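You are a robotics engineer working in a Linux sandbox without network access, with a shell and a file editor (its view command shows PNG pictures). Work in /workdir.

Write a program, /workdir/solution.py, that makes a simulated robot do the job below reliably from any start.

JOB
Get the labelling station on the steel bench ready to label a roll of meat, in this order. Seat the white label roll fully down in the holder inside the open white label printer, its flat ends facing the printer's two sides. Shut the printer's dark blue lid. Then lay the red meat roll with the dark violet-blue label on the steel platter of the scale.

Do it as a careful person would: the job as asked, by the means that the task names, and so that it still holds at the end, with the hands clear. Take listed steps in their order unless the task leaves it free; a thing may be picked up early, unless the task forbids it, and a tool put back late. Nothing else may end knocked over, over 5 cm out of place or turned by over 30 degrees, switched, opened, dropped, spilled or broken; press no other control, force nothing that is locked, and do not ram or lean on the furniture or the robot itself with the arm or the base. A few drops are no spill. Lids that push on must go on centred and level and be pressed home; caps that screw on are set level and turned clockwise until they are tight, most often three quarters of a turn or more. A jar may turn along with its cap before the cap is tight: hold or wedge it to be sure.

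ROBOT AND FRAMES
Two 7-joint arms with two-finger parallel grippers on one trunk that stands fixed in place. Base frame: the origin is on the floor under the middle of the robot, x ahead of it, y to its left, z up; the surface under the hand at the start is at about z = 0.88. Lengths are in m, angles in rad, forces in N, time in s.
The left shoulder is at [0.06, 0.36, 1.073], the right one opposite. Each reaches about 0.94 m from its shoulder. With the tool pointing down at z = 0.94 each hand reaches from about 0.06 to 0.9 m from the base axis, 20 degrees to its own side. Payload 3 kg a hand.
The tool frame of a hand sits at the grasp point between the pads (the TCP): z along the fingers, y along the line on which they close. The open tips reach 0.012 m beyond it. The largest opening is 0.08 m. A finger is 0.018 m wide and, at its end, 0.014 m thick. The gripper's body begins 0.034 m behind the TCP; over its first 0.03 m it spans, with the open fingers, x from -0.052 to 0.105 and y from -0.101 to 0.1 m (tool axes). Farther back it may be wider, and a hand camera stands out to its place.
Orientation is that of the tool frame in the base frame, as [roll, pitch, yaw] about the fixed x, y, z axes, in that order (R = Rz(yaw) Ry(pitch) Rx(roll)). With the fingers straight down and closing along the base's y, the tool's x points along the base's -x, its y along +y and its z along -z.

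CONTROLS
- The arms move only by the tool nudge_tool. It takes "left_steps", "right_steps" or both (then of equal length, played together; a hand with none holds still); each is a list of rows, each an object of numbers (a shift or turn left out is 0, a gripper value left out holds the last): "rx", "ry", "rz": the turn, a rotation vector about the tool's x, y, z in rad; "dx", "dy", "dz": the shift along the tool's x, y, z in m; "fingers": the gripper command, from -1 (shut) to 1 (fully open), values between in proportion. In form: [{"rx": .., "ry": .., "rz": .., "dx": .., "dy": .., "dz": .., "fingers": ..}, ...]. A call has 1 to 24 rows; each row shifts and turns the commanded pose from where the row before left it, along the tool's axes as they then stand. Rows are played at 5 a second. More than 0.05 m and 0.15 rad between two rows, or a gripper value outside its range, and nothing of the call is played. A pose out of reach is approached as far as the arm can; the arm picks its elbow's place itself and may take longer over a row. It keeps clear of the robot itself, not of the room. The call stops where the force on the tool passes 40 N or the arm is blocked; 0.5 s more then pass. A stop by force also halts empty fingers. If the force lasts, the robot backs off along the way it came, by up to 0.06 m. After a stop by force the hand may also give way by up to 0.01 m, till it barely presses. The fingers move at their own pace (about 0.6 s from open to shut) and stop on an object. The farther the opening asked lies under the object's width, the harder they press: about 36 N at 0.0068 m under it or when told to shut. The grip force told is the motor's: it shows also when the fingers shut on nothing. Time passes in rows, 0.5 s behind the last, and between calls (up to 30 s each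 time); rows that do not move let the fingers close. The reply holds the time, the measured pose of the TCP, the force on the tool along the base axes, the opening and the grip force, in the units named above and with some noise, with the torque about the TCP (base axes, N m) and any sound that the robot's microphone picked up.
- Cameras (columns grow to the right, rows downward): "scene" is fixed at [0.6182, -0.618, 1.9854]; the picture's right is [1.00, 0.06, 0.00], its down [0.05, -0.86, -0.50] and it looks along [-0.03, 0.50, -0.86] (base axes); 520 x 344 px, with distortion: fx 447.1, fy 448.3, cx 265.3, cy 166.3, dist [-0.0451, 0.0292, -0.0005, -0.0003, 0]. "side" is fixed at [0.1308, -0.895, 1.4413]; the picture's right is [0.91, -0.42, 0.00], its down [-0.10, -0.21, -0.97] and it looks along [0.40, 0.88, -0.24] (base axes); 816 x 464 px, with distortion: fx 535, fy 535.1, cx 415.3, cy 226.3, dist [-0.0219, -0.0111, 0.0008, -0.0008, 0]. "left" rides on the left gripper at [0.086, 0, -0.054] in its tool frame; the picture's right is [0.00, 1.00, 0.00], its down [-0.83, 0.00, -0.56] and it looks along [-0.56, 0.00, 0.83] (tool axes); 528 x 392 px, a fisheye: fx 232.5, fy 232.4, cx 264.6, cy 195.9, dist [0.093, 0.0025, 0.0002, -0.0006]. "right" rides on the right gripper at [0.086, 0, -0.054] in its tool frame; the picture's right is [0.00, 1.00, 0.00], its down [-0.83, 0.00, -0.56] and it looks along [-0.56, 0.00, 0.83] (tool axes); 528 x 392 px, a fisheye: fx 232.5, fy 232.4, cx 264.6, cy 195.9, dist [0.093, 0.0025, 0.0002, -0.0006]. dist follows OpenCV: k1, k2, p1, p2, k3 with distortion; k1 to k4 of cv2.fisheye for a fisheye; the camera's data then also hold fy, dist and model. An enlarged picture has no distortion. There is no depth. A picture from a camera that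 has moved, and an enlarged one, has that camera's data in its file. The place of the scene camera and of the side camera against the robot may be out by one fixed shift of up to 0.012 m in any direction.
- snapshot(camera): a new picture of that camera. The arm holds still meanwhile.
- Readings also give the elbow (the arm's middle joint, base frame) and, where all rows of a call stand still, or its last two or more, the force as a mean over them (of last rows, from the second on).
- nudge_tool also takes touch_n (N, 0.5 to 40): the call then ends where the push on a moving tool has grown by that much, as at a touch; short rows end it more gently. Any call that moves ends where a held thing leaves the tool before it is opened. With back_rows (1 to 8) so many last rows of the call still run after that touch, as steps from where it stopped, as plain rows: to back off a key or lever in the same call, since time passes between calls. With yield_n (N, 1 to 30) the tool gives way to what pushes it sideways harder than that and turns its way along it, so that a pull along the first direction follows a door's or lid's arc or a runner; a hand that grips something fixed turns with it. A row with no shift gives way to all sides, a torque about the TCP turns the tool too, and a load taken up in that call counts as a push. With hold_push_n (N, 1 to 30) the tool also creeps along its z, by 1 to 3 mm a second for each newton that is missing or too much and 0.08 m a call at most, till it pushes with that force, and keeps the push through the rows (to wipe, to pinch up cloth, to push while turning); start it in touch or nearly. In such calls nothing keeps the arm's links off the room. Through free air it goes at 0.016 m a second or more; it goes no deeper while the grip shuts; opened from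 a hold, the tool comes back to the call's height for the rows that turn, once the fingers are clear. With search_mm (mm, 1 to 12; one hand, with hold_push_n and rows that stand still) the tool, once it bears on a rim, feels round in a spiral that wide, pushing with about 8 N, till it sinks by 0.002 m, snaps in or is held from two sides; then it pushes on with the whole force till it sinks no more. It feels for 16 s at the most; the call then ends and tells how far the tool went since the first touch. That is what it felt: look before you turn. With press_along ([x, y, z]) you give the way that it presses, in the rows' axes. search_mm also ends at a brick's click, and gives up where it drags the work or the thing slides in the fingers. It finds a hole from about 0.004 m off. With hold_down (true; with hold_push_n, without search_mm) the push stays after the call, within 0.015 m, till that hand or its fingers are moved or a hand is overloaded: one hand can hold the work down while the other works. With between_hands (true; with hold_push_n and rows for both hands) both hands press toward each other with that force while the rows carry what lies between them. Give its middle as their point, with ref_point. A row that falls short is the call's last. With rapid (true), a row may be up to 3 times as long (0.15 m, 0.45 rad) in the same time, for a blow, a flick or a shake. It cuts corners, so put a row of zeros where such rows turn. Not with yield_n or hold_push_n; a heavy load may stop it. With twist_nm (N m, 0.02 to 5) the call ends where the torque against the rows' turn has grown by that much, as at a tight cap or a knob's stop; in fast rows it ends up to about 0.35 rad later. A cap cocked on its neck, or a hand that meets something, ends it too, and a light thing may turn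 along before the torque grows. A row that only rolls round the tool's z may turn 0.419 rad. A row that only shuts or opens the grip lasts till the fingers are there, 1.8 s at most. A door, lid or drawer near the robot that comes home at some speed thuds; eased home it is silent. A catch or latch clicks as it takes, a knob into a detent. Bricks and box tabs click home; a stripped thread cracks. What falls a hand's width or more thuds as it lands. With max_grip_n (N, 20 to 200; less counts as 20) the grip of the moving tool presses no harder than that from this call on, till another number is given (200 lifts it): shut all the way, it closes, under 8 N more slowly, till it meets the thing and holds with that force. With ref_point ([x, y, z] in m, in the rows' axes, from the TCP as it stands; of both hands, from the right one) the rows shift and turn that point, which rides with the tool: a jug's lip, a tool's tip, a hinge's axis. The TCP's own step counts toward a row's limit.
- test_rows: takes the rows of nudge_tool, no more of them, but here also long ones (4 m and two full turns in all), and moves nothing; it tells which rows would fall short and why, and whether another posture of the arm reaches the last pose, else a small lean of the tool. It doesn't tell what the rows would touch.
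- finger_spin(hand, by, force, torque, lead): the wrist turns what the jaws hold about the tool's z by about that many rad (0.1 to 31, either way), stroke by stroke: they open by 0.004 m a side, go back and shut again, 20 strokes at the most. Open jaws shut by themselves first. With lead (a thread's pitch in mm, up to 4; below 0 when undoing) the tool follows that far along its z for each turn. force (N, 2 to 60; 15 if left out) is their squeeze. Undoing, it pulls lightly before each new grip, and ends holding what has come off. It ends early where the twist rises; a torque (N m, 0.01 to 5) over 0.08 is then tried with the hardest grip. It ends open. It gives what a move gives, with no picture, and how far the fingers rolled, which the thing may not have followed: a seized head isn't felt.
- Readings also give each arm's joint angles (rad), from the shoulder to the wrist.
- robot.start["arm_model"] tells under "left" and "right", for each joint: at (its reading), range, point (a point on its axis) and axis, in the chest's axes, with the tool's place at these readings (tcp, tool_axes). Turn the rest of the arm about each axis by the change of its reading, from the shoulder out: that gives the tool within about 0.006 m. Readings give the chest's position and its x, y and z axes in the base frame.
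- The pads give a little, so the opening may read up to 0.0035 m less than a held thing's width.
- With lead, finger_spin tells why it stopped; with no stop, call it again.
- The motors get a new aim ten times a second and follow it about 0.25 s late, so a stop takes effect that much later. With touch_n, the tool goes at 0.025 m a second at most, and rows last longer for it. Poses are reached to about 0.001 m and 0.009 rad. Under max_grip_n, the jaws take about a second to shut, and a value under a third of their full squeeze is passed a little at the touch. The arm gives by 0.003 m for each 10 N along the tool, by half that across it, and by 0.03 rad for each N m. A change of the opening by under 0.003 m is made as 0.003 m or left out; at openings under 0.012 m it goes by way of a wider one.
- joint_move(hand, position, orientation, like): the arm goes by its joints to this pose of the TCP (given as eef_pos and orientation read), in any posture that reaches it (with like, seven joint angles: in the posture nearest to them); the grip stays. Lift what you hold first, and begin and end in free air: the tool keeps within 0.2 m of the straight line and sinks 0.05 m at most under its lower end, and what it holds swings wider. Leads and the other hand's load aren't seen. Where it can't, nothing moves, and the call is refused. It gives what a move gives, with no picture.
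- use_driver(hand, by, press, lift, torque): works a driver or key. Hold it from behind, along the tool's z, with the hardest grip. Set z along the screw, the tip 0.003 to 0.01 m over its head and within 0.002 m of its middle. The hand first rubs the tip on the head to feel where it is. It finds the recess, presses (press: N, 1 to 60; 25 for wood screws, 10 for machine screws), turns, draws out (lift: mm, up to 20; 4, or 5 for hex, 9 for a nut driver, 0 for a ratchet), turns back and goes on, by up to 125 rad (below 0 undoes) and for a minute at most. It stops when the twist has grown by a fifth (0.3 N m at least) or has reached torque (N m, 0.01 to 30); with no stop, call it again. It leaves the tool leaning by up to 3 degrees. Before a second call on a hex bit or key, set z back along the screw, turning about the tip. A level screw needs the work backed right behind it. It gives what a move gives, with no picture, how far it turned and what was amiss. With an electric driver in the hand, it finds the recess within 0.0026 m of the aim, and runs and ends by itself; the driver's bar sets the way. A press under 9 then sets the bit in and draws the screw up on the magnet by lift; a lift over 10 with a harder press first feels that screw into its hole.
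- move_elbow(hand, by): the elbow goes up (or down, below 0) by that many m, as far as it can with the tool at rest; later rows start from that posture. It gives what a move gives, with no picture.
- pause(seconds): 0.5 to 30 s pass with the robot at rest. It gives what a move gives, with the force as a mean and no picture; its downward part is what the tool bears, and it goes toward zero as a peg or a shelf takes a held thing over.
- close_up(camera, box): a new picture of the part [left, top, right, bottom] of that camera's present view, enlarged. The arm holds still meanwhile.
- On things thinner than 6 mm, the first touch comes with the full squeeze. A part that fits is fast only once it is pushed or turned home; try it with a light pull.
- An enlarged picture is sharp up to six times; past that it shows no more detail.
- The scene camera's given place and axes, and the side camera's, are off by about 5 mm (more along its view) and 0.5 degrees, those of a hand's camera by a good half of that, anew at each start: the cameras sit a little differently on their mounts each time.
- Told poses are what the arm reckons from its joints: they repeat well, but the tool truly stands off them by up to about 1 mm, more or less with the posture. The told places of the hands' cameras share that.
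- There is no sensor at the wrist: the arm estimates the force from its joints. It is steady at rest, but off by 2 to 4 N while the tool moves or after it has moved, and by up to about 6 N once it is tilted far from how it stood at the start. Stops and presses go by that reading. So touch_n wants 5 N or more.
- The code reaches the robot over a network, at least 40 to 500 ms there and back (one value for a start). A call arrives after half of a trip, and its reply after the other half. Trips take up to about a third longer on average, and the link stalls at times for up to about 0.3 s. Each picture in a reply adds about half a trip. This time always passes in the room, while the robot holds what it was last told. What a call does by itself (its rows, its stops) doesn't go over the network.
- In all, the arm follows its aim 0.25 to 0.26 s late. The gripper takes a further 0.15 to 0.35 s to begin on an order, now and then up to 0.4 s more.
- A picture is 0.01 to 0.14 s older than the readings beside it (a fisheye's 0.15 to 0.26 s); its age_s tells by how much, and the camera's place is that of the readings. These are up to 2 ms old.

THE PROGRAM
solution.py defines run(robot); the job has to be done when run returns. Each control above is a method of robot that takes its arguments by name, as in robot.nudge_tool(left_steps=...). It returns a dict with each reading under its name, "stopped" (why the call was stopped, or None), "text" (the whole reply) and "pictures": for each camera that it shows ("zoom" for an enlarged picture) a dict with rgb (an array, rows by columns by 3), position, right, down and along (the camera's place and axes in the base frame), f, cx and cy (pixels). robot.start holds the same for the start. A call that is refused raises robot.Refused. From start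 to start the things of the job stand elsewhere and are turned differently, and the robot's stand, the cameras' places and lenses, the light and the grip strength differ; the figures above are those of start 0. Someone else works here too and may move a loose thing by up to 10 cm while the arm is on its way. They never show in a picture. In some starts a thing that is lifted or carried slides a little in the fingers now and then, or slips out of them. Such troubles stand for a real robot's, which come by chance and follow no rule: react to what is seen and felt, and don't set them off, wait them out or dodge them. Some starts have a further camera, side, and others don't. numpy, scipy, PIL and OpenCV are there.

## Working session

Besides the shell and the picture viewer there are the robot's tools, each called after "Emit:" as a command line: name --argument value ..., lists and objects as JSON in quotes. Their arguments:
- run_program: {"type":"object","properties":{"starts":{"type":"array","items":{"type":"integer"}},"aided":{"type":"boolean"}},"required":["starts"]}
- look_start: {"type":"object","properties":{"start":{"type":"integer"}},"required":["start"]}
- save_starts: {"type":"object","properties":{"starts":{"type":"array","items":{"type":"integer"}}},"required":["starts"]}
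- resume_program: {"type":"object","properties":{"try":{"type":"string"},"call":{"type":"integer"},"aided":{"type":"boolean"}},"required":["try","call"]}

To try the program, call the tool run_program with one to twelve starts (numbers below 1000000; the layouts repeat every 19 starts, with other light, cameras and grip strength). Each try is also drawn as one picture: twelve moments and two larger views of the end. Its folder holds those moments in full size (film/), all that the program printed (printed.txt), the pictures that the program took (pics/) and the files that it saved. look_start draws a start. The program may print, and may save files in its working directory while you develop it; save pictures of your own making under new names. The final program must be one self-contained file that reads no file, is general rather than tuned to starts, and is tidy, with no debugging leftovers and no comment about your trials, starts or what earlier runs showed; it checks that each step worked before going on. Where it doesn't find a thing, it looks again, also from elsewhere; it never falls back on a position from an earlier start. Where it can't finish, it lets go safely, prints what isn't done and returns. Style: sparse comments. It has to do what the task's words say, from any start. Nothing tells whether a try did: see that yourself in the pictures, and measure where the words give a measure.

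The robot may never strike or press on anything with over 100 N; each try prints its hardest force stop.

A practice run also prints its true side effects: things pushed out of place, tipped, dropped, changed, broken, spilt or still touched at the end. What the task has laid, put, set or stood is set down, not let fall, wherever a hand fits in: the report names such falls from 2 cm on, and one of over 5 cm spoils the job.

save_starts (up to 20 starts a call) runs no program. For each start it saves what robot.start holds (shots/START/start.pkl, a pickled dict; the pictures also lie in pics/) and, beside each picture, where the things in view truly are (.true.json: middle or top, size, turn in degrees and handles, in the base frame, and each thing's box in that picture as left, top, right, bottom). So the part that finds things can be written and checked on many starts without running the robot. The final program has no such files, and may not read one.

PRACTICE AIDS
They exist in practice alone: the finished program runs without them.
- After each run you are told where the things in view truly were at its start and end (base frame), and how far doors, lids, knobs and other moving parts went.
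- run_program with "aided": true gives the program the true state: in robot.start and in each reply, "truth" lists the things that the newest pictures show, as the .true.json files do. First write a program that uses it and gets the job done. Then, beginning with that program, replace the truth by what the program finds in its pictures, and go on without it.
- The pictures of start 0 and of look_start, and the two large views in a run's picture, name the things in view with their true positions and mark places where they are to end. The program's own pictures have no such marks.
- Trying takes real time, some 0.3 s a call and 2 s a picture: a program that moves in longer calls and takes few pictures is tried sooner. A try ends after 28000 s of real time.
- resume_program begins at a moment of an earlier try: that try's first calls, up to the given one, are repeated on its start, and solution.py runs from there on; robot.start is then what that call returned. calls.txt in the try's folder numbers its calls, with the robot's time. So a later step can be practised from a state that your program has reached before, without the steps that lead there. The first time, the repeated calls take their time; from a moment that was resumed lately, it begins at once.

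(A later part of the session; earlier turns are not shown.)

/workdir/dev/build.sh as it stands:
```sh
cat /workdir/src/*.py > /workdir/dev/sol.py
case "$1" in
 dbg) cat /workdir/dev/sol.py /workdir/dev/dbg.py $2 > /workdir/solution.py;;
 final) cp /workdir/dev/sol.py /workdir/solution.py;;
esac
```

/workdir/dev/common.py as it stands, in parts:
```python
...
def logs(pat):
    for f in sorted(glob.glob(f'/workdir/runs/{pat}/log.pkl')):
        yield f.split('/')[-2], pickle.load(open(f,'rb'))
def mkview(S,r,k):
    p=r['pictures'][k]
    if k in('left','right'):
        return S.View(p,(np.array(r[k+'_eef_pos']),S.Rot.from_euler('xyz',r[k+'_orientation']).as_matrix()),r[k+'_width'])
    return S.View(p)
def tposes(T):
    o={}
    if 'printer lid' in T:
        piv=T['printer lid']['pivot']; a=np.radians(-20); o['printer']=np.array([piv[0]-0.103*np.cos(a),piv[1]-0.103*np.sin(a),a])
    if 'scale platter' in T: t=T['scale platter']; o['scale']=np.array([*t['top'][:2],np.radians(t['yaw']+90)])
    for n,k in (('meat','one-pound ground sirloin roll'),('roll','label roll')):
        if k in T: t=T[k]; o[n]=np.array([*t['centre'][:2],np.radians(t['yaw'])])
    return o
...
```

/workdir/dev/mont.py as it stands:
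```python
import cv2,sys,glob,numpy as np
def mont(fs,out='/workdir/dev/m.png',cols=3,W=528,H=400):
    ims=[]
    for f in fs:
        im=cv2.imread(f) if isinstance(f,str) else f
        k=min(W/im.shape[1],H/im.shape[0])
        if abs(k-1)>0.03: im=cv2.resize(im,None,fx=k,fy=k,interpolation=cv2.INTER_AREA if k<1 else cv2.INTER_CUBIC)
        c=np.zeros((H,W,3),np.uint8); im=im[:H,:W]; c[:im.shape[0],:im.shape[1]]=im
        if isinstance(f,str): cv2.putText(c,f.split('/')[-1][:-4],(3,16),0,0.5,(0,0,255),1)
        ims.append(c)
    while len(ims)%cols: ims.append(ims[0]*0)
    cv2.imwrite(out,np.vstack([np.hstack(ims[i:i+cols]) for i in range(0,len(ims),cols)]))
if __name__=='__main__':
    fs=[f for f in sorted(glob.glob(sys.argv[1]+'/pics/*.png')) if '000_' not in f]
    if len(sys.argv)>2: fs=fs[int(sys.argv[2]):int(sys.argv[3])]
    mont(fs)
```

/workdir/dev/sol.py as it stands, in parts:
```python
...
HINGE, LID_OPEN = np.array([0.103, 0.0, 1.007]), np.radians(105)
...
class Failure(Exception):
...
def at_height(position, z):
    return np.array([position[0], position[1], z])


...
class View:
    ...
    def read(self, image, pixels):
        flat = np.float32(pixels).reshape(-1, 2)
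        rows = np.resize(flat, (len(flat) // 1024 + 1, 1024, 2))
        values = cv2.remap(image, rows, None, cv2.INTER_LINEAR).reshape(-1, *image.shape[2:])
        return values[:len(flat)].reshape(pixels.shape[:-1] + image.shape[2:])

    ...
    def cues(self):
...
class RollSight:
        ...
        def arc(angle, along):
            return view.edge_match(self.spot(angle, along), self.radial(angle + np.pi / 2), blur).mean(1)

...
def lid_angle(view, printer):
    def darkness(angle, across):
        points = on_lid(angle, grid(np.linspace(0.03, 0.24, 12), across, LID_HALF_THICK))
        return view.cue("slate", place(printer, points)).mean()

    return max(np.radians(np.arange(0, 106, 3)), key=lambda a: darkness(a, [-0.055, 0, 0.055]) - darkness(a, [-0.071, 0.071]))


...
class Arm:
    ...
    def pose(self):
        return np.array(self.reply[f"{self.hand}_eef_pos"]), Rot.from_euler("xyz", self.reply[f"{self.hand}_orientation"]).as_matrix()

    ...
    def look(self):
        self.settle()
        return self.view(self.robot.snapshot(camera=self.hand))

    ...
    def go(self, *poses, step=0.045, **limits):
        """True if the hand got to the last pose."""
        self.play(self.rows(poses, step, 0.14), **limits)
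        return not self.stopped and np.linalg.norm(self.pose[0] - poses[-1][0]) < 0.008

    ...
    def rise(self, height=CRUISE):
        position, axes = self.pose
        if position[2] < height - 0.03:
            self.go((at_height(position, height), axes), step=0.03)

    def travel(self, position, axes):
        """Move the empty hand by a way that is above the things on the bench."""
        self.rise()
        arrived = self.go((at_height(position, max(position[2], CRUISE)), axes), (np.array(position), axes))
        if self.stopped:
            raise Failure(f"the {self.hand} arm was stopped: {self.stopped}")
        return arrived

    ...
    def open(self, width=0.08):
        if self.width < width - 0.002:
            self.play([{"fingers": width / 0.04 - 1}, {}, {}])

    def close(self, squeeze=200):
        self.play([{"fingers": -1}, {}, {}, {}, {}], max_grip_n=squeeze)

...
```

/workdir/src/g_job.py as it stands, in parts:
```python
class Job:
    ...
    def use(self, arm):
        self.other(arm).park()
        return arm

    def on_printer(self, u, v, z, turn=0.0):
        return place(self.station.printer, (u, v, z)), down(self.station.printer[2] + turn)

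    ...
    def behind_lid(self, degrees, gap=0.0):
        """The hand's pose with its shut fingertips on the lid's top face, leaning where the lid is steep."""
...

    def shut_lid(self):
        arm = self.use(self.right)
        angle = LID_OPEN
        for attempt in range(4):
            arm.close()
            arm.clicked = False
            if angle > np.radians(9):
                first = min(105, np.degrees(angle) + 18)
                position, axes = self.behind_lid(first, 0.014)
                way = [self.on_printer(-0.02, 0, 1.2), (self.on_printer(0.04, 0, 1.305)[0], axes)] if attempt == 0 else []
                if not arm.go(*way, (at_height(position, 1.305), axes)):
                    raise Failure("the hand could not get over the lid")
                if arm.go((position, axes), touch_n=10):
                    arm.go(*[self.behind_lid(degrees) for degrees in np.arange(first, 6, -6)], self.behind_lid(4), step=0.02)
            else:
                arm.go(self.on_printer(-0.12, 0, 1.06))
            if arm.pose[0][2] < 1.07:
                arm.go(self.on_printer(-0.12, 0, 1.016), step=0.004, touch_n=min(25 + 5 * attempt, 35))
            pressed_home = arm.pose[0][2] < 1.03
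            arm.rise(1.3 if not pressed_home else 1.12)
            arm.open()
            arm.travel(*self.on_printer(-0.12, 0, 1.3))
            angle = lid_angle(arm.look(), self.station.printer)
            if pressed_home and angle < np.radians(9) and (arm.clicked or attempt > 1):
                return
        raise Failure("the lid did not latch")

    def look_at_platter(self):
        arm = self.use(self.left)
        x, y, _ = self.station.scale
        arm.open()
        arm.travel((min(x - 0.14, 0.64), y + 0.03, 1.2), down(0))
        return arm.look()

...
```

```bash
cd /workdir && sed -n 56,75p runs/008_start19/calls.txt | tr '\n' ';'; cat > dev/t11.py <<'EOF'
import sys; sys.path.insert(0,'/workdir/dev')
from common import *; from sol import *; import sol as S
from mont import mont
ims=[]
for n,log in logs('008*'):
    tp=tposes({t['name']:t for t in log[0][1]['truth']})
    for tag,r in log[-4:]:
        v=mkview(S,r,'right'); print(n,tag,r['right_eef_pos'],np.degrees(lid_angle(v,tp['printer'])))
    ims.append(v.rgb[...,::-1]); ims.append(cv2.cvtColor(np.uint8(v.cues['slate']*255),8))
mont(ims,cols=4,W=400,H=300)
EOF
python3 dev/t11.py
```

```text
56 75.9 s pause;57 75.9 s snapshot;58 78.4 s nudge_tool;59 81.1 s nudge_tool;60 83.4 s nudge_tool;61 88.8 s nudge_tool;62 91.6 s nudge_tool;63 93.5 s nudge_tool;64 94.9 s nudge_tool;65 96.7 s nudge_tool;66 98.4 s nudge_tool;67 99.5 s pause;68 99.5 s snapshot;69 101.8 s nudge_tool;70 103.5 s nudge_tool;71 106.5 s nudge_tool;72 107.9 s nudge_tool;73 109.8 s nudge_tool;74 111.6 s nudge_tool;75 112.7 s pause;008_start19 68 [0.4028, -0.287, 1.3004] 9.0
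008_start19 76 [0.4042, -0.2863, 1.2998] 6.000000000000001
008_start19 84 [0.4041, -0.2874, 1.3] 6.000000000000001
008_start19 92 [0.4044, -0.2876, 1.2995] 6.000000000000001
008_start20 68 [0.4528, -0.1381, 1.2999] 6.000000000000001
008_start20 76 [0.4527, -0.1374, 1.3006] 6.000000000000001
008_start20 84 [0.4522, -0.1381, 1.3005] 6.000000000000001
008_start20 92 [0.4521, -0.1388, 1.3002] 6.000000000000001
```

View /workdir/dev/m.png

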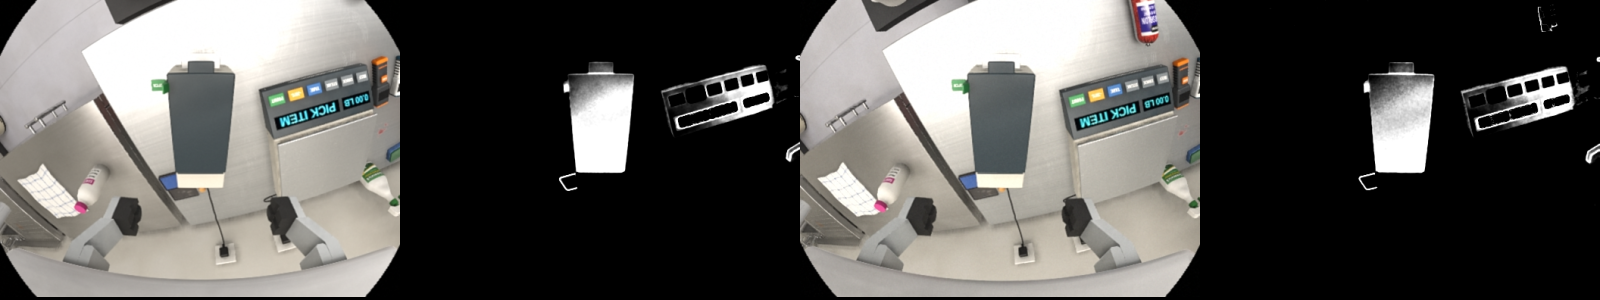

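```bash
cd /workdir && python3 - <<'EOF'
s=open('src/g_job.py').read()
a=s.index('    def shut_lid'); b=s.index('    def look_at_platter')
s=s[:a]+'''    def swing_lid(self, degrees):
        """Get the fingertips behind the lid and lead it down along its arc."""
        arm = self.right
        position, axes = self.behind_lid(degrees, 0.014)
        way = [self.on_printer(-0.02, 0, 1.2)] if arm.pose[0][2] < 1.2 else []
        if not arm.go(*way, (self.on_printer(0.04, 0, 1.305)[0], axes), (at_height(position, 1.305), axes)):
            raise Failure("the hand could not get over the lid")
        if arm.go((position, axes), touch_n=10):
            arm.go(*[self.behind_lid(a) for a in np.arange(degrees, 6, -6)], self.behind_lid(4), step=0.02)

    def shut_lid(self):
        arm = self.use(self.right)
        degrees = np.degrees(LID_OPEN)
        for attempt, force in enumerate((28, 32, 36, 36)):
            arm.close()
            arm.clicked = False
            if degrees > 25:
                self.swing_lid(min(degrees + 25, np.degrees(LID_OPEN)))
            else:
                arm.go(self.on_printer(-0.12, 0, 1.15))
                arm.go(self.on_printer(-0.12, 0, 1.045), step=0.015)
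            if arm.pose[0][2] < 1.07:
                arm.go(self.on_printer(-0.12, 0, 1.012), step=0.004, touch_n=force)
            pressed_home = arm.pose[0][2] < 1.03
            arm.rise(1.32)
            arm.open()
            arm.travel(*self.on_printer(-0.12, 0, 1.3))
            degrees = np.degrees(lid_angle(arm.look(), self.station.printer))
            if pressed_home and degrees < 25 and (arm.clicked or attempt > 1):
                return
        raise Failure("the lid did not latch")

'''+s[b:]
open('src/g_job.py','w').write(s)
EOF
sh dev/build.sh dbg; python3 -c "import solution"
```

```text
(no output)
```

Emit:
run_program --starts '[19,22,28,35]' --aided true

```text
start 19: the program ran to its end; ended at 166 s after 110 calls; force stops 0; side effects: none; picture: runs/009_start19/film.png
truly, at the start (base frame, m): label roll middle [0.401, -0.099, 0.923], turned 84.0 degrees; label bay top [0.517, -0.328, 0.911], turned -110.0 degrees; printer lid middle [0.645, -0.375, 1.131], turned to 105.0 degrees (shut 0.0, open 105.0); one-pound ground sirloin roll middle [0.265, 0.261, 0.911], turned -73.0 degrees; scale platter top [0.766, 0.021, 0.98], turned -90.0 degrees; lid release middle [0.379, -0.359, 0.997], turned to -0.0 degrees (shut 0.0, open 14.0)
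truly, at the end (base frame, m): label roll middle [0.517, -0.328, 0.956], turned -110.0 degrees; label bay top [0.517, -0.328, 0.911], turned -110.0 degrees; printer lid middle [0.494, -0.32, 1.007], turned to 0.1 degrees (shut 0.0, open 105.0); one-pound ground sirloin roll middle [0.73, 0.064, 1.011], turned -91.0 degrees; scale platter top [0.766, 0.021, 0.98], turned -90.0 degrees; label scale middle [0.7, 0.019, 0.93], turned -90.0 degrees; steak key middle [0.517, 0.046, 0.931], slid to -0.0 (shut 0.0, open 0.002); chuck key middle [0.517, 0.101, 0.931], slid to -0.0 (shut 0.0, open 0.002); tare key middle [0.517, -0.009, 0.931], slid to -0.0 (shut 0.0, open 0.002); beef key middle [0.517, 0.156, 0.931], slid to -0.0 (shut 0.0, open 0.002); sale key middle [0.517, -0.064, 0.931], slid to -0.0 (shut 0.0, open 0.002); print key middle [0.517, -0.119, 0.931], slid to -0.0 (shut 0.0, open 0.002); scanner key middle [0.55, 0.277, 0.911], slid to -0.0 (shut 0.0, open 0.002); lid release middle [0.379, -0.359, 0.997], turned to -0.0 degrees (shut 0.0, open 14.0); date scanner middle [0.57, 0.28, 0.896], turned -82.0 degrees; bottle cap middle [0.6, -0.77, 1.054], turned -90.0 degrees
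truly, parts that move: printer lid turns from 0 (shut) to 105 (open) degrees: 105 at the start, 0 to 105 on the way, 0.1 at the end; lid release turns from 0 (shut) to 14 (open) degrees: -0 at the start, -0 to 5.1 on the way, -0 at the end; beef key slides from 0 (shut) to 2 (open) mm: -0 at the start, -0 to -0 on the way, -0 at the end; scanner key slides from 0 (shut) to 2 (open) mm: -0 at the start, -0 to -0 on the way, -0 at the end; chuck key slides from 0 (shut) to 2 (open) mm: -0 at the start, -0 to -0 on the way, -0 at the end; thermometer key slides from 0 (shut) to 2 (open) mm: -0 at the start, -0 to -0 on the way, -0 at the end; lid spring pin slides from -1 (shut) to 7 (open) mm: 7 at the start, 0 to 7 on the way, 0.3 at the end; print key slides from 0 (shut) to 2 (open) mm: -0 at the start, -0 to -0 on the way, -0 at the end
well [-0.7  0.1] 360.1 0.99
52 stop touch [ 0.517 -0.328  0.982]
64 stop touch [ 0.405 -0.289  1.025]
64 heard click
grip left [ 0.   -0.3   0.12]
101 stop touch [0.734 0.065 1.016]
all done

start 22: the program ran to its end; ended at 185 s after 109 calls; force stops 0; side effects: none; picture: runs/009_start22/film.png
truly, at the start (base frame, m): label roll middle [0.439, 0.074, 0.923], turned 31.0 degrees; label bay top [0.567, -0.178, 0.911], turned -110.0 degrees; printer lid middle [0.695, -0.225, 1.131], turned to 105.0 degrees (shut 0.0, open 105.0); one-pound ground sirloin roll middle [0.44, 0.392, 0.911], turned -75.0 degrees; scale platter top [0.759, 0.164, 0.98], turned 90.0 degrees
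truly, at the end (base frame, m): label roll middle [0.568, -0.178, 0.956], turned -110.0 degrees; printer lid middle [0.544, -0.17, 1.007], turned to 0.1 degrees (shut 0.0, open 105.0); one-pound ground sirloin roll middle [0.752, 0.16, 1.011], turned -88.0 degrees; scale platter top [0.759, 0.164, 0.98], turned 90.0 degrees; label scale middle [0.825, 0.166, 0.93], turned 90.0 degrees; scanner key middle [0.6, 0.427, 0.911], slid to -0.0 (shut 0.0, open 0.002); bottle cap middle [0.65, -0.62, 1.054], turned -90.0 degrees; date scanner middle [0.62, 0.43, 0.896], turned -82.0 degrees; label scale cord middle [0.924, 0.128, 0.89]; thermometer key middle [0.598, 0.532, 0.913], slid to -0.0 (shut 0.0, open 0.002)
truly, parts that move: printer lid turns from 0 (shut) to 105 (open) degrees: 105 at the start, 0 to 105 on the way, 0.1 at the end; lid release turns from 0 (shut) to 14 (open) degrees: -0 at the start, -0 to 5.2 on the way, -0 at the end; right drawer slides from 0 (shut) to 400 (open) mm: 0 at the start, 0 to 0 on the way, 0 at the end; lid spring pin slides from -1 (shut) to 7 (open) mm: 7 at the start, 0.1 to 7 on the way, 0.3 at the end; scanner key slides from 0 (shut) to 2 (open) mm: -0 at the start, -0 to -0 on the way, -0 at the end; thermometer key slides from 0 (shut) to 2 (open) mm: -0 at the start, -0 to -0 on the way, -0 at the end; middle drawer slides from 0 (shut) to 400 (open) mm: 0 at the start, 0 to 0 on the way, 0 at the end; steak key slides from 0 (shut) to 2 (open) mm: -0 at the start, -0 to -0 on the way, -0 at the end
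well [-0.6 -0.8] 360.3 0.98
51 stop touch [ 0.568 -0.179  0.983]
63 stop touch [ 0.456 -0.139  1.026]
63 heard click
  meat 1 [0.445 0.39  4.971] 0.83 [ 5. -2. -0.]
100 stop touch [0.753 0.16  1.013]
all done

start 28: the program ran to its end; ended at 158 s after 109 calls; force stops 0; side effects: none; picture: runs/009_start28/film.png
truly, at the start (base frame, m): label roll middle [0.316, 0.002, 0.923], turned -34.0 degrees; label bay top [0.517, -0.228, 0.911], turned -110.0 degrees; printer lid middle [0.645, -0.275, 1.131], turned to 105.0 degrees (shut 0.0, open 105.0); one-pound ground sirloin roll middle [0.27, 0.283, 0.911], turned 123.0 degrees; scale platter top [0.869, 0.137, 0.98], turned -83.0 degrees; lid spring pin middle [0.411, -0.238, 1.001], slid to 0.007 (shut -0.001, open 0.007); lid release middle [0.379, -0.259, 0.997], turned to -0.0 degrees (shut 0.0, open 14.0)
truly, at the end (base frame, m): label roll middle [0.515, -0.227, 0.956], turned -110.0 degrees; label bay top [0.517, -0.228, 0.911], turned -110.0 degrees; printer lid middle [0.494, -0.22, 1.007], turned to 0.1 degrees (shut 0.0, open 105.0); one-pound ground sirloin roll middle [0.774, 0.172, 1.011], turned 96.0 degrees; scale platter top [0.869, 0.137, 0.98], turned -83.0 degrees; chuck key middle [0.612, 0.186, 0.931], slid to -0.0 (shut 0.0, open 0.002); steak key middle [0.619, 0.132, 0.931], slid to -0.0 (shut 0.0, open 0.002); beef key middle [0.606, 0.241, 0.931], slid to -0.0 (shut 0.0, open 0.002); tare key middle [0.625, 0.077, 0.931], slid to -0.0 (shut 0.0, open 0.002); sale key middle [0.632, 0.023, 0.931], slid to -0.0 (shut 0.0, open 0.002); label scale middle [0.804, 0.127, 0.93], turned -83.0 degrees; print key middle [0.638, -0.032, 0.931], slid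 to -0.0 (shut 0.0, open 0.002); bottle cap middle [0.6, -0.67, 1.054], turned -90.0 degrees; scanner key middle [0.55, 0.377, 0.911], slid to -0.0 (shut 0.0, open 0.002); date scanner middle [0.57, 0.38, 0.896], turned -82.0 degrees; label scale cord middle [0.947, 0.123, 0.979]
truly, parts that move: printer lid turns from 0 (shut) to 105 (open) degrees: 105 at the start, 0 to 105 on the way, 0.1 at the end; lid spring pin slides from -1 (shut) to 7 (open) mm: 7 at the start, 0.1 to 7 on the way, 0.3 at the end; lid release turns from 0 (shut) to 14 (open) degrees: -0 at the start, -0 to 4.5 on the way, -0 at the end; scanner key slides from 0 (shut) to 2 (open) mm: -0 at the start, -0 to -0 on the way, -0 at the end; beef key slides from 0 (shut) to 2 (open) mm: -0 at the start, -0 to -0 on the way, -0 at the end; thermometer key slides from 0 (shut) to 2 (open) mm: -0 at the start, -0 to -0 on the way, -0 at the end; print key slides from 0 (shut) to 2 (open) mm: -0 at the start, -0 to -0 on the way, -0 at the end; sale key slides from 0 (shut) to 2 (open) mm: -0 at the start, -0 to -0 on the way, -0 at the end
well [-0.6 -0.1] 360.3 0.99
51 stop touch [ 0.516 -0.228  0.982]
63 stop touch [ 0.405 -0.187  1.026]
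63 heard click
grip left [3.14 0.3  0.12]
100 stop touch [0.78  0.174 1.019]
all done

start 35: the program ran to its end; ended at 198 s after 111 calls; force stops 0; side effects: none; picture: runs/009_start35/film.png
truly, at the start (base frame, m): label roll middle [0.276, 0.122, 0.923], turned 97.0 degrees; label bay top [0.517, -0.178, 0.911], turned -110.0 degrees; printer lid middle [0.645, -0.225, 1.131], turned to 105.0 degrees (shut 0.0, open 105.0); one-pound ground sirloin roll middle [0.28, 0.352, 0.911], turned 96.0 degrees; scale platter top [0.766, 0.171, 0.98], turned -90.0 degrees; lid spring pin middle [0.411, -0.188, 1.001], slid to 0.007 (shut -0.001, open 0.007); lid release middle [0.379, -0.209, 0.997], turned to -0.0 degrees (shut 0.0, open 14.0)
truly, at the end (base frame, m): label roll middle [0.516, -0.178, 0.955], turned -110.0 degrees; label bay top [0.517, -0.178, 0.911], turned -110.0 degrees; printer lid middle [0.494, -0.17, 1.007], turned to 0.1 degrees (shut 0.0, open 105.0); one-pound ground sirloin roll middle [0.764, 0.173, 1.011], turned 89.0 degrees; scale platter top [0.766, 0.171, 0.98], turned -90.0 degrees; label scale middle [0.7, 0.169, 0.93], turned -90.0 degrees; steak key middle [0.517, 0.196, 0.931], slid to -0.0 (shut 0.0, open 0.002); chuck key middle [0.517, 0.251, 0.931], slid to -0.0 (shut 0.0, open 0.002); tare key middle [0.517, 0.141, 0.931], slid to -0.0 (shut 0.0, open 0.002); beef key middle [0.517, 0.306, 0.931], slid to -0.0 (shut 0.0, open 0.002); sale key middle [0.517, 0.086, 0.931], slid to -0.0 (shut 0.0, open 0.002); print key middle [0.517, 0.031, 0.931], slid to -0.0 (shut 0.0, open 0.002); bottle cap middle [0.6, -0.62, 1.054], turned -90.0 degrees; scanner key middle [0.55, 0.427,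 0.911], slid to -0.0 (shut 0.0, open 0.002); date scanner middle [0.57, 0.43, 0.896], turned -82.0 degrees; sanitizer bottle middle [0.6, -0.62, 0.964], turned -90.0 degrees
truly, parts that move: printer lid turns from 0 (shut) to 105 (open) degrees: 105 at the start, 0 to 105 on the way, 0.1 at the end; lid spring pin slides from -1 (shut) to 7 (open) mm: 7 at the start, 0 to 7 on the way, 0.3 at the end; lid release turns from 0 (shut) to 14 (open) degrees: -0 at the start, -0 to 5.2 on the way, -0 at the end; beef key slides from 0 (shut) to 2 (open) mm: -0 at the start, -0 to -0 on the way, -0 at the end; chuck key slides from 0 (shut) to 2 (open) mm: -0 at the start, -0 to -0 on the way, -0 at the end; steak key slides from 0 (shut) to 2 (open) mm: -0 at the start, -0 to -0 on the way, -0 at the end; tare key slides from 0 (shut) to 2 (open) mm: -0 at the start, -0 to -0 on the way, -0 at the end; sale key slides from 0 (shut) to 2 (open) mm: -0 at the start, -0 to -0 on the way, -0 at the end
well [-0.4 -1.5] 360.2 1.00
53 stop touch [ 0.518 -0.179  0.982]
65 stop touch [ 0.405 -0.138  1.026]
65 heard click
grip left [3.14 0.3  0.  ]
102 stop touch [0.768 0.176 1.014]
all done
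```

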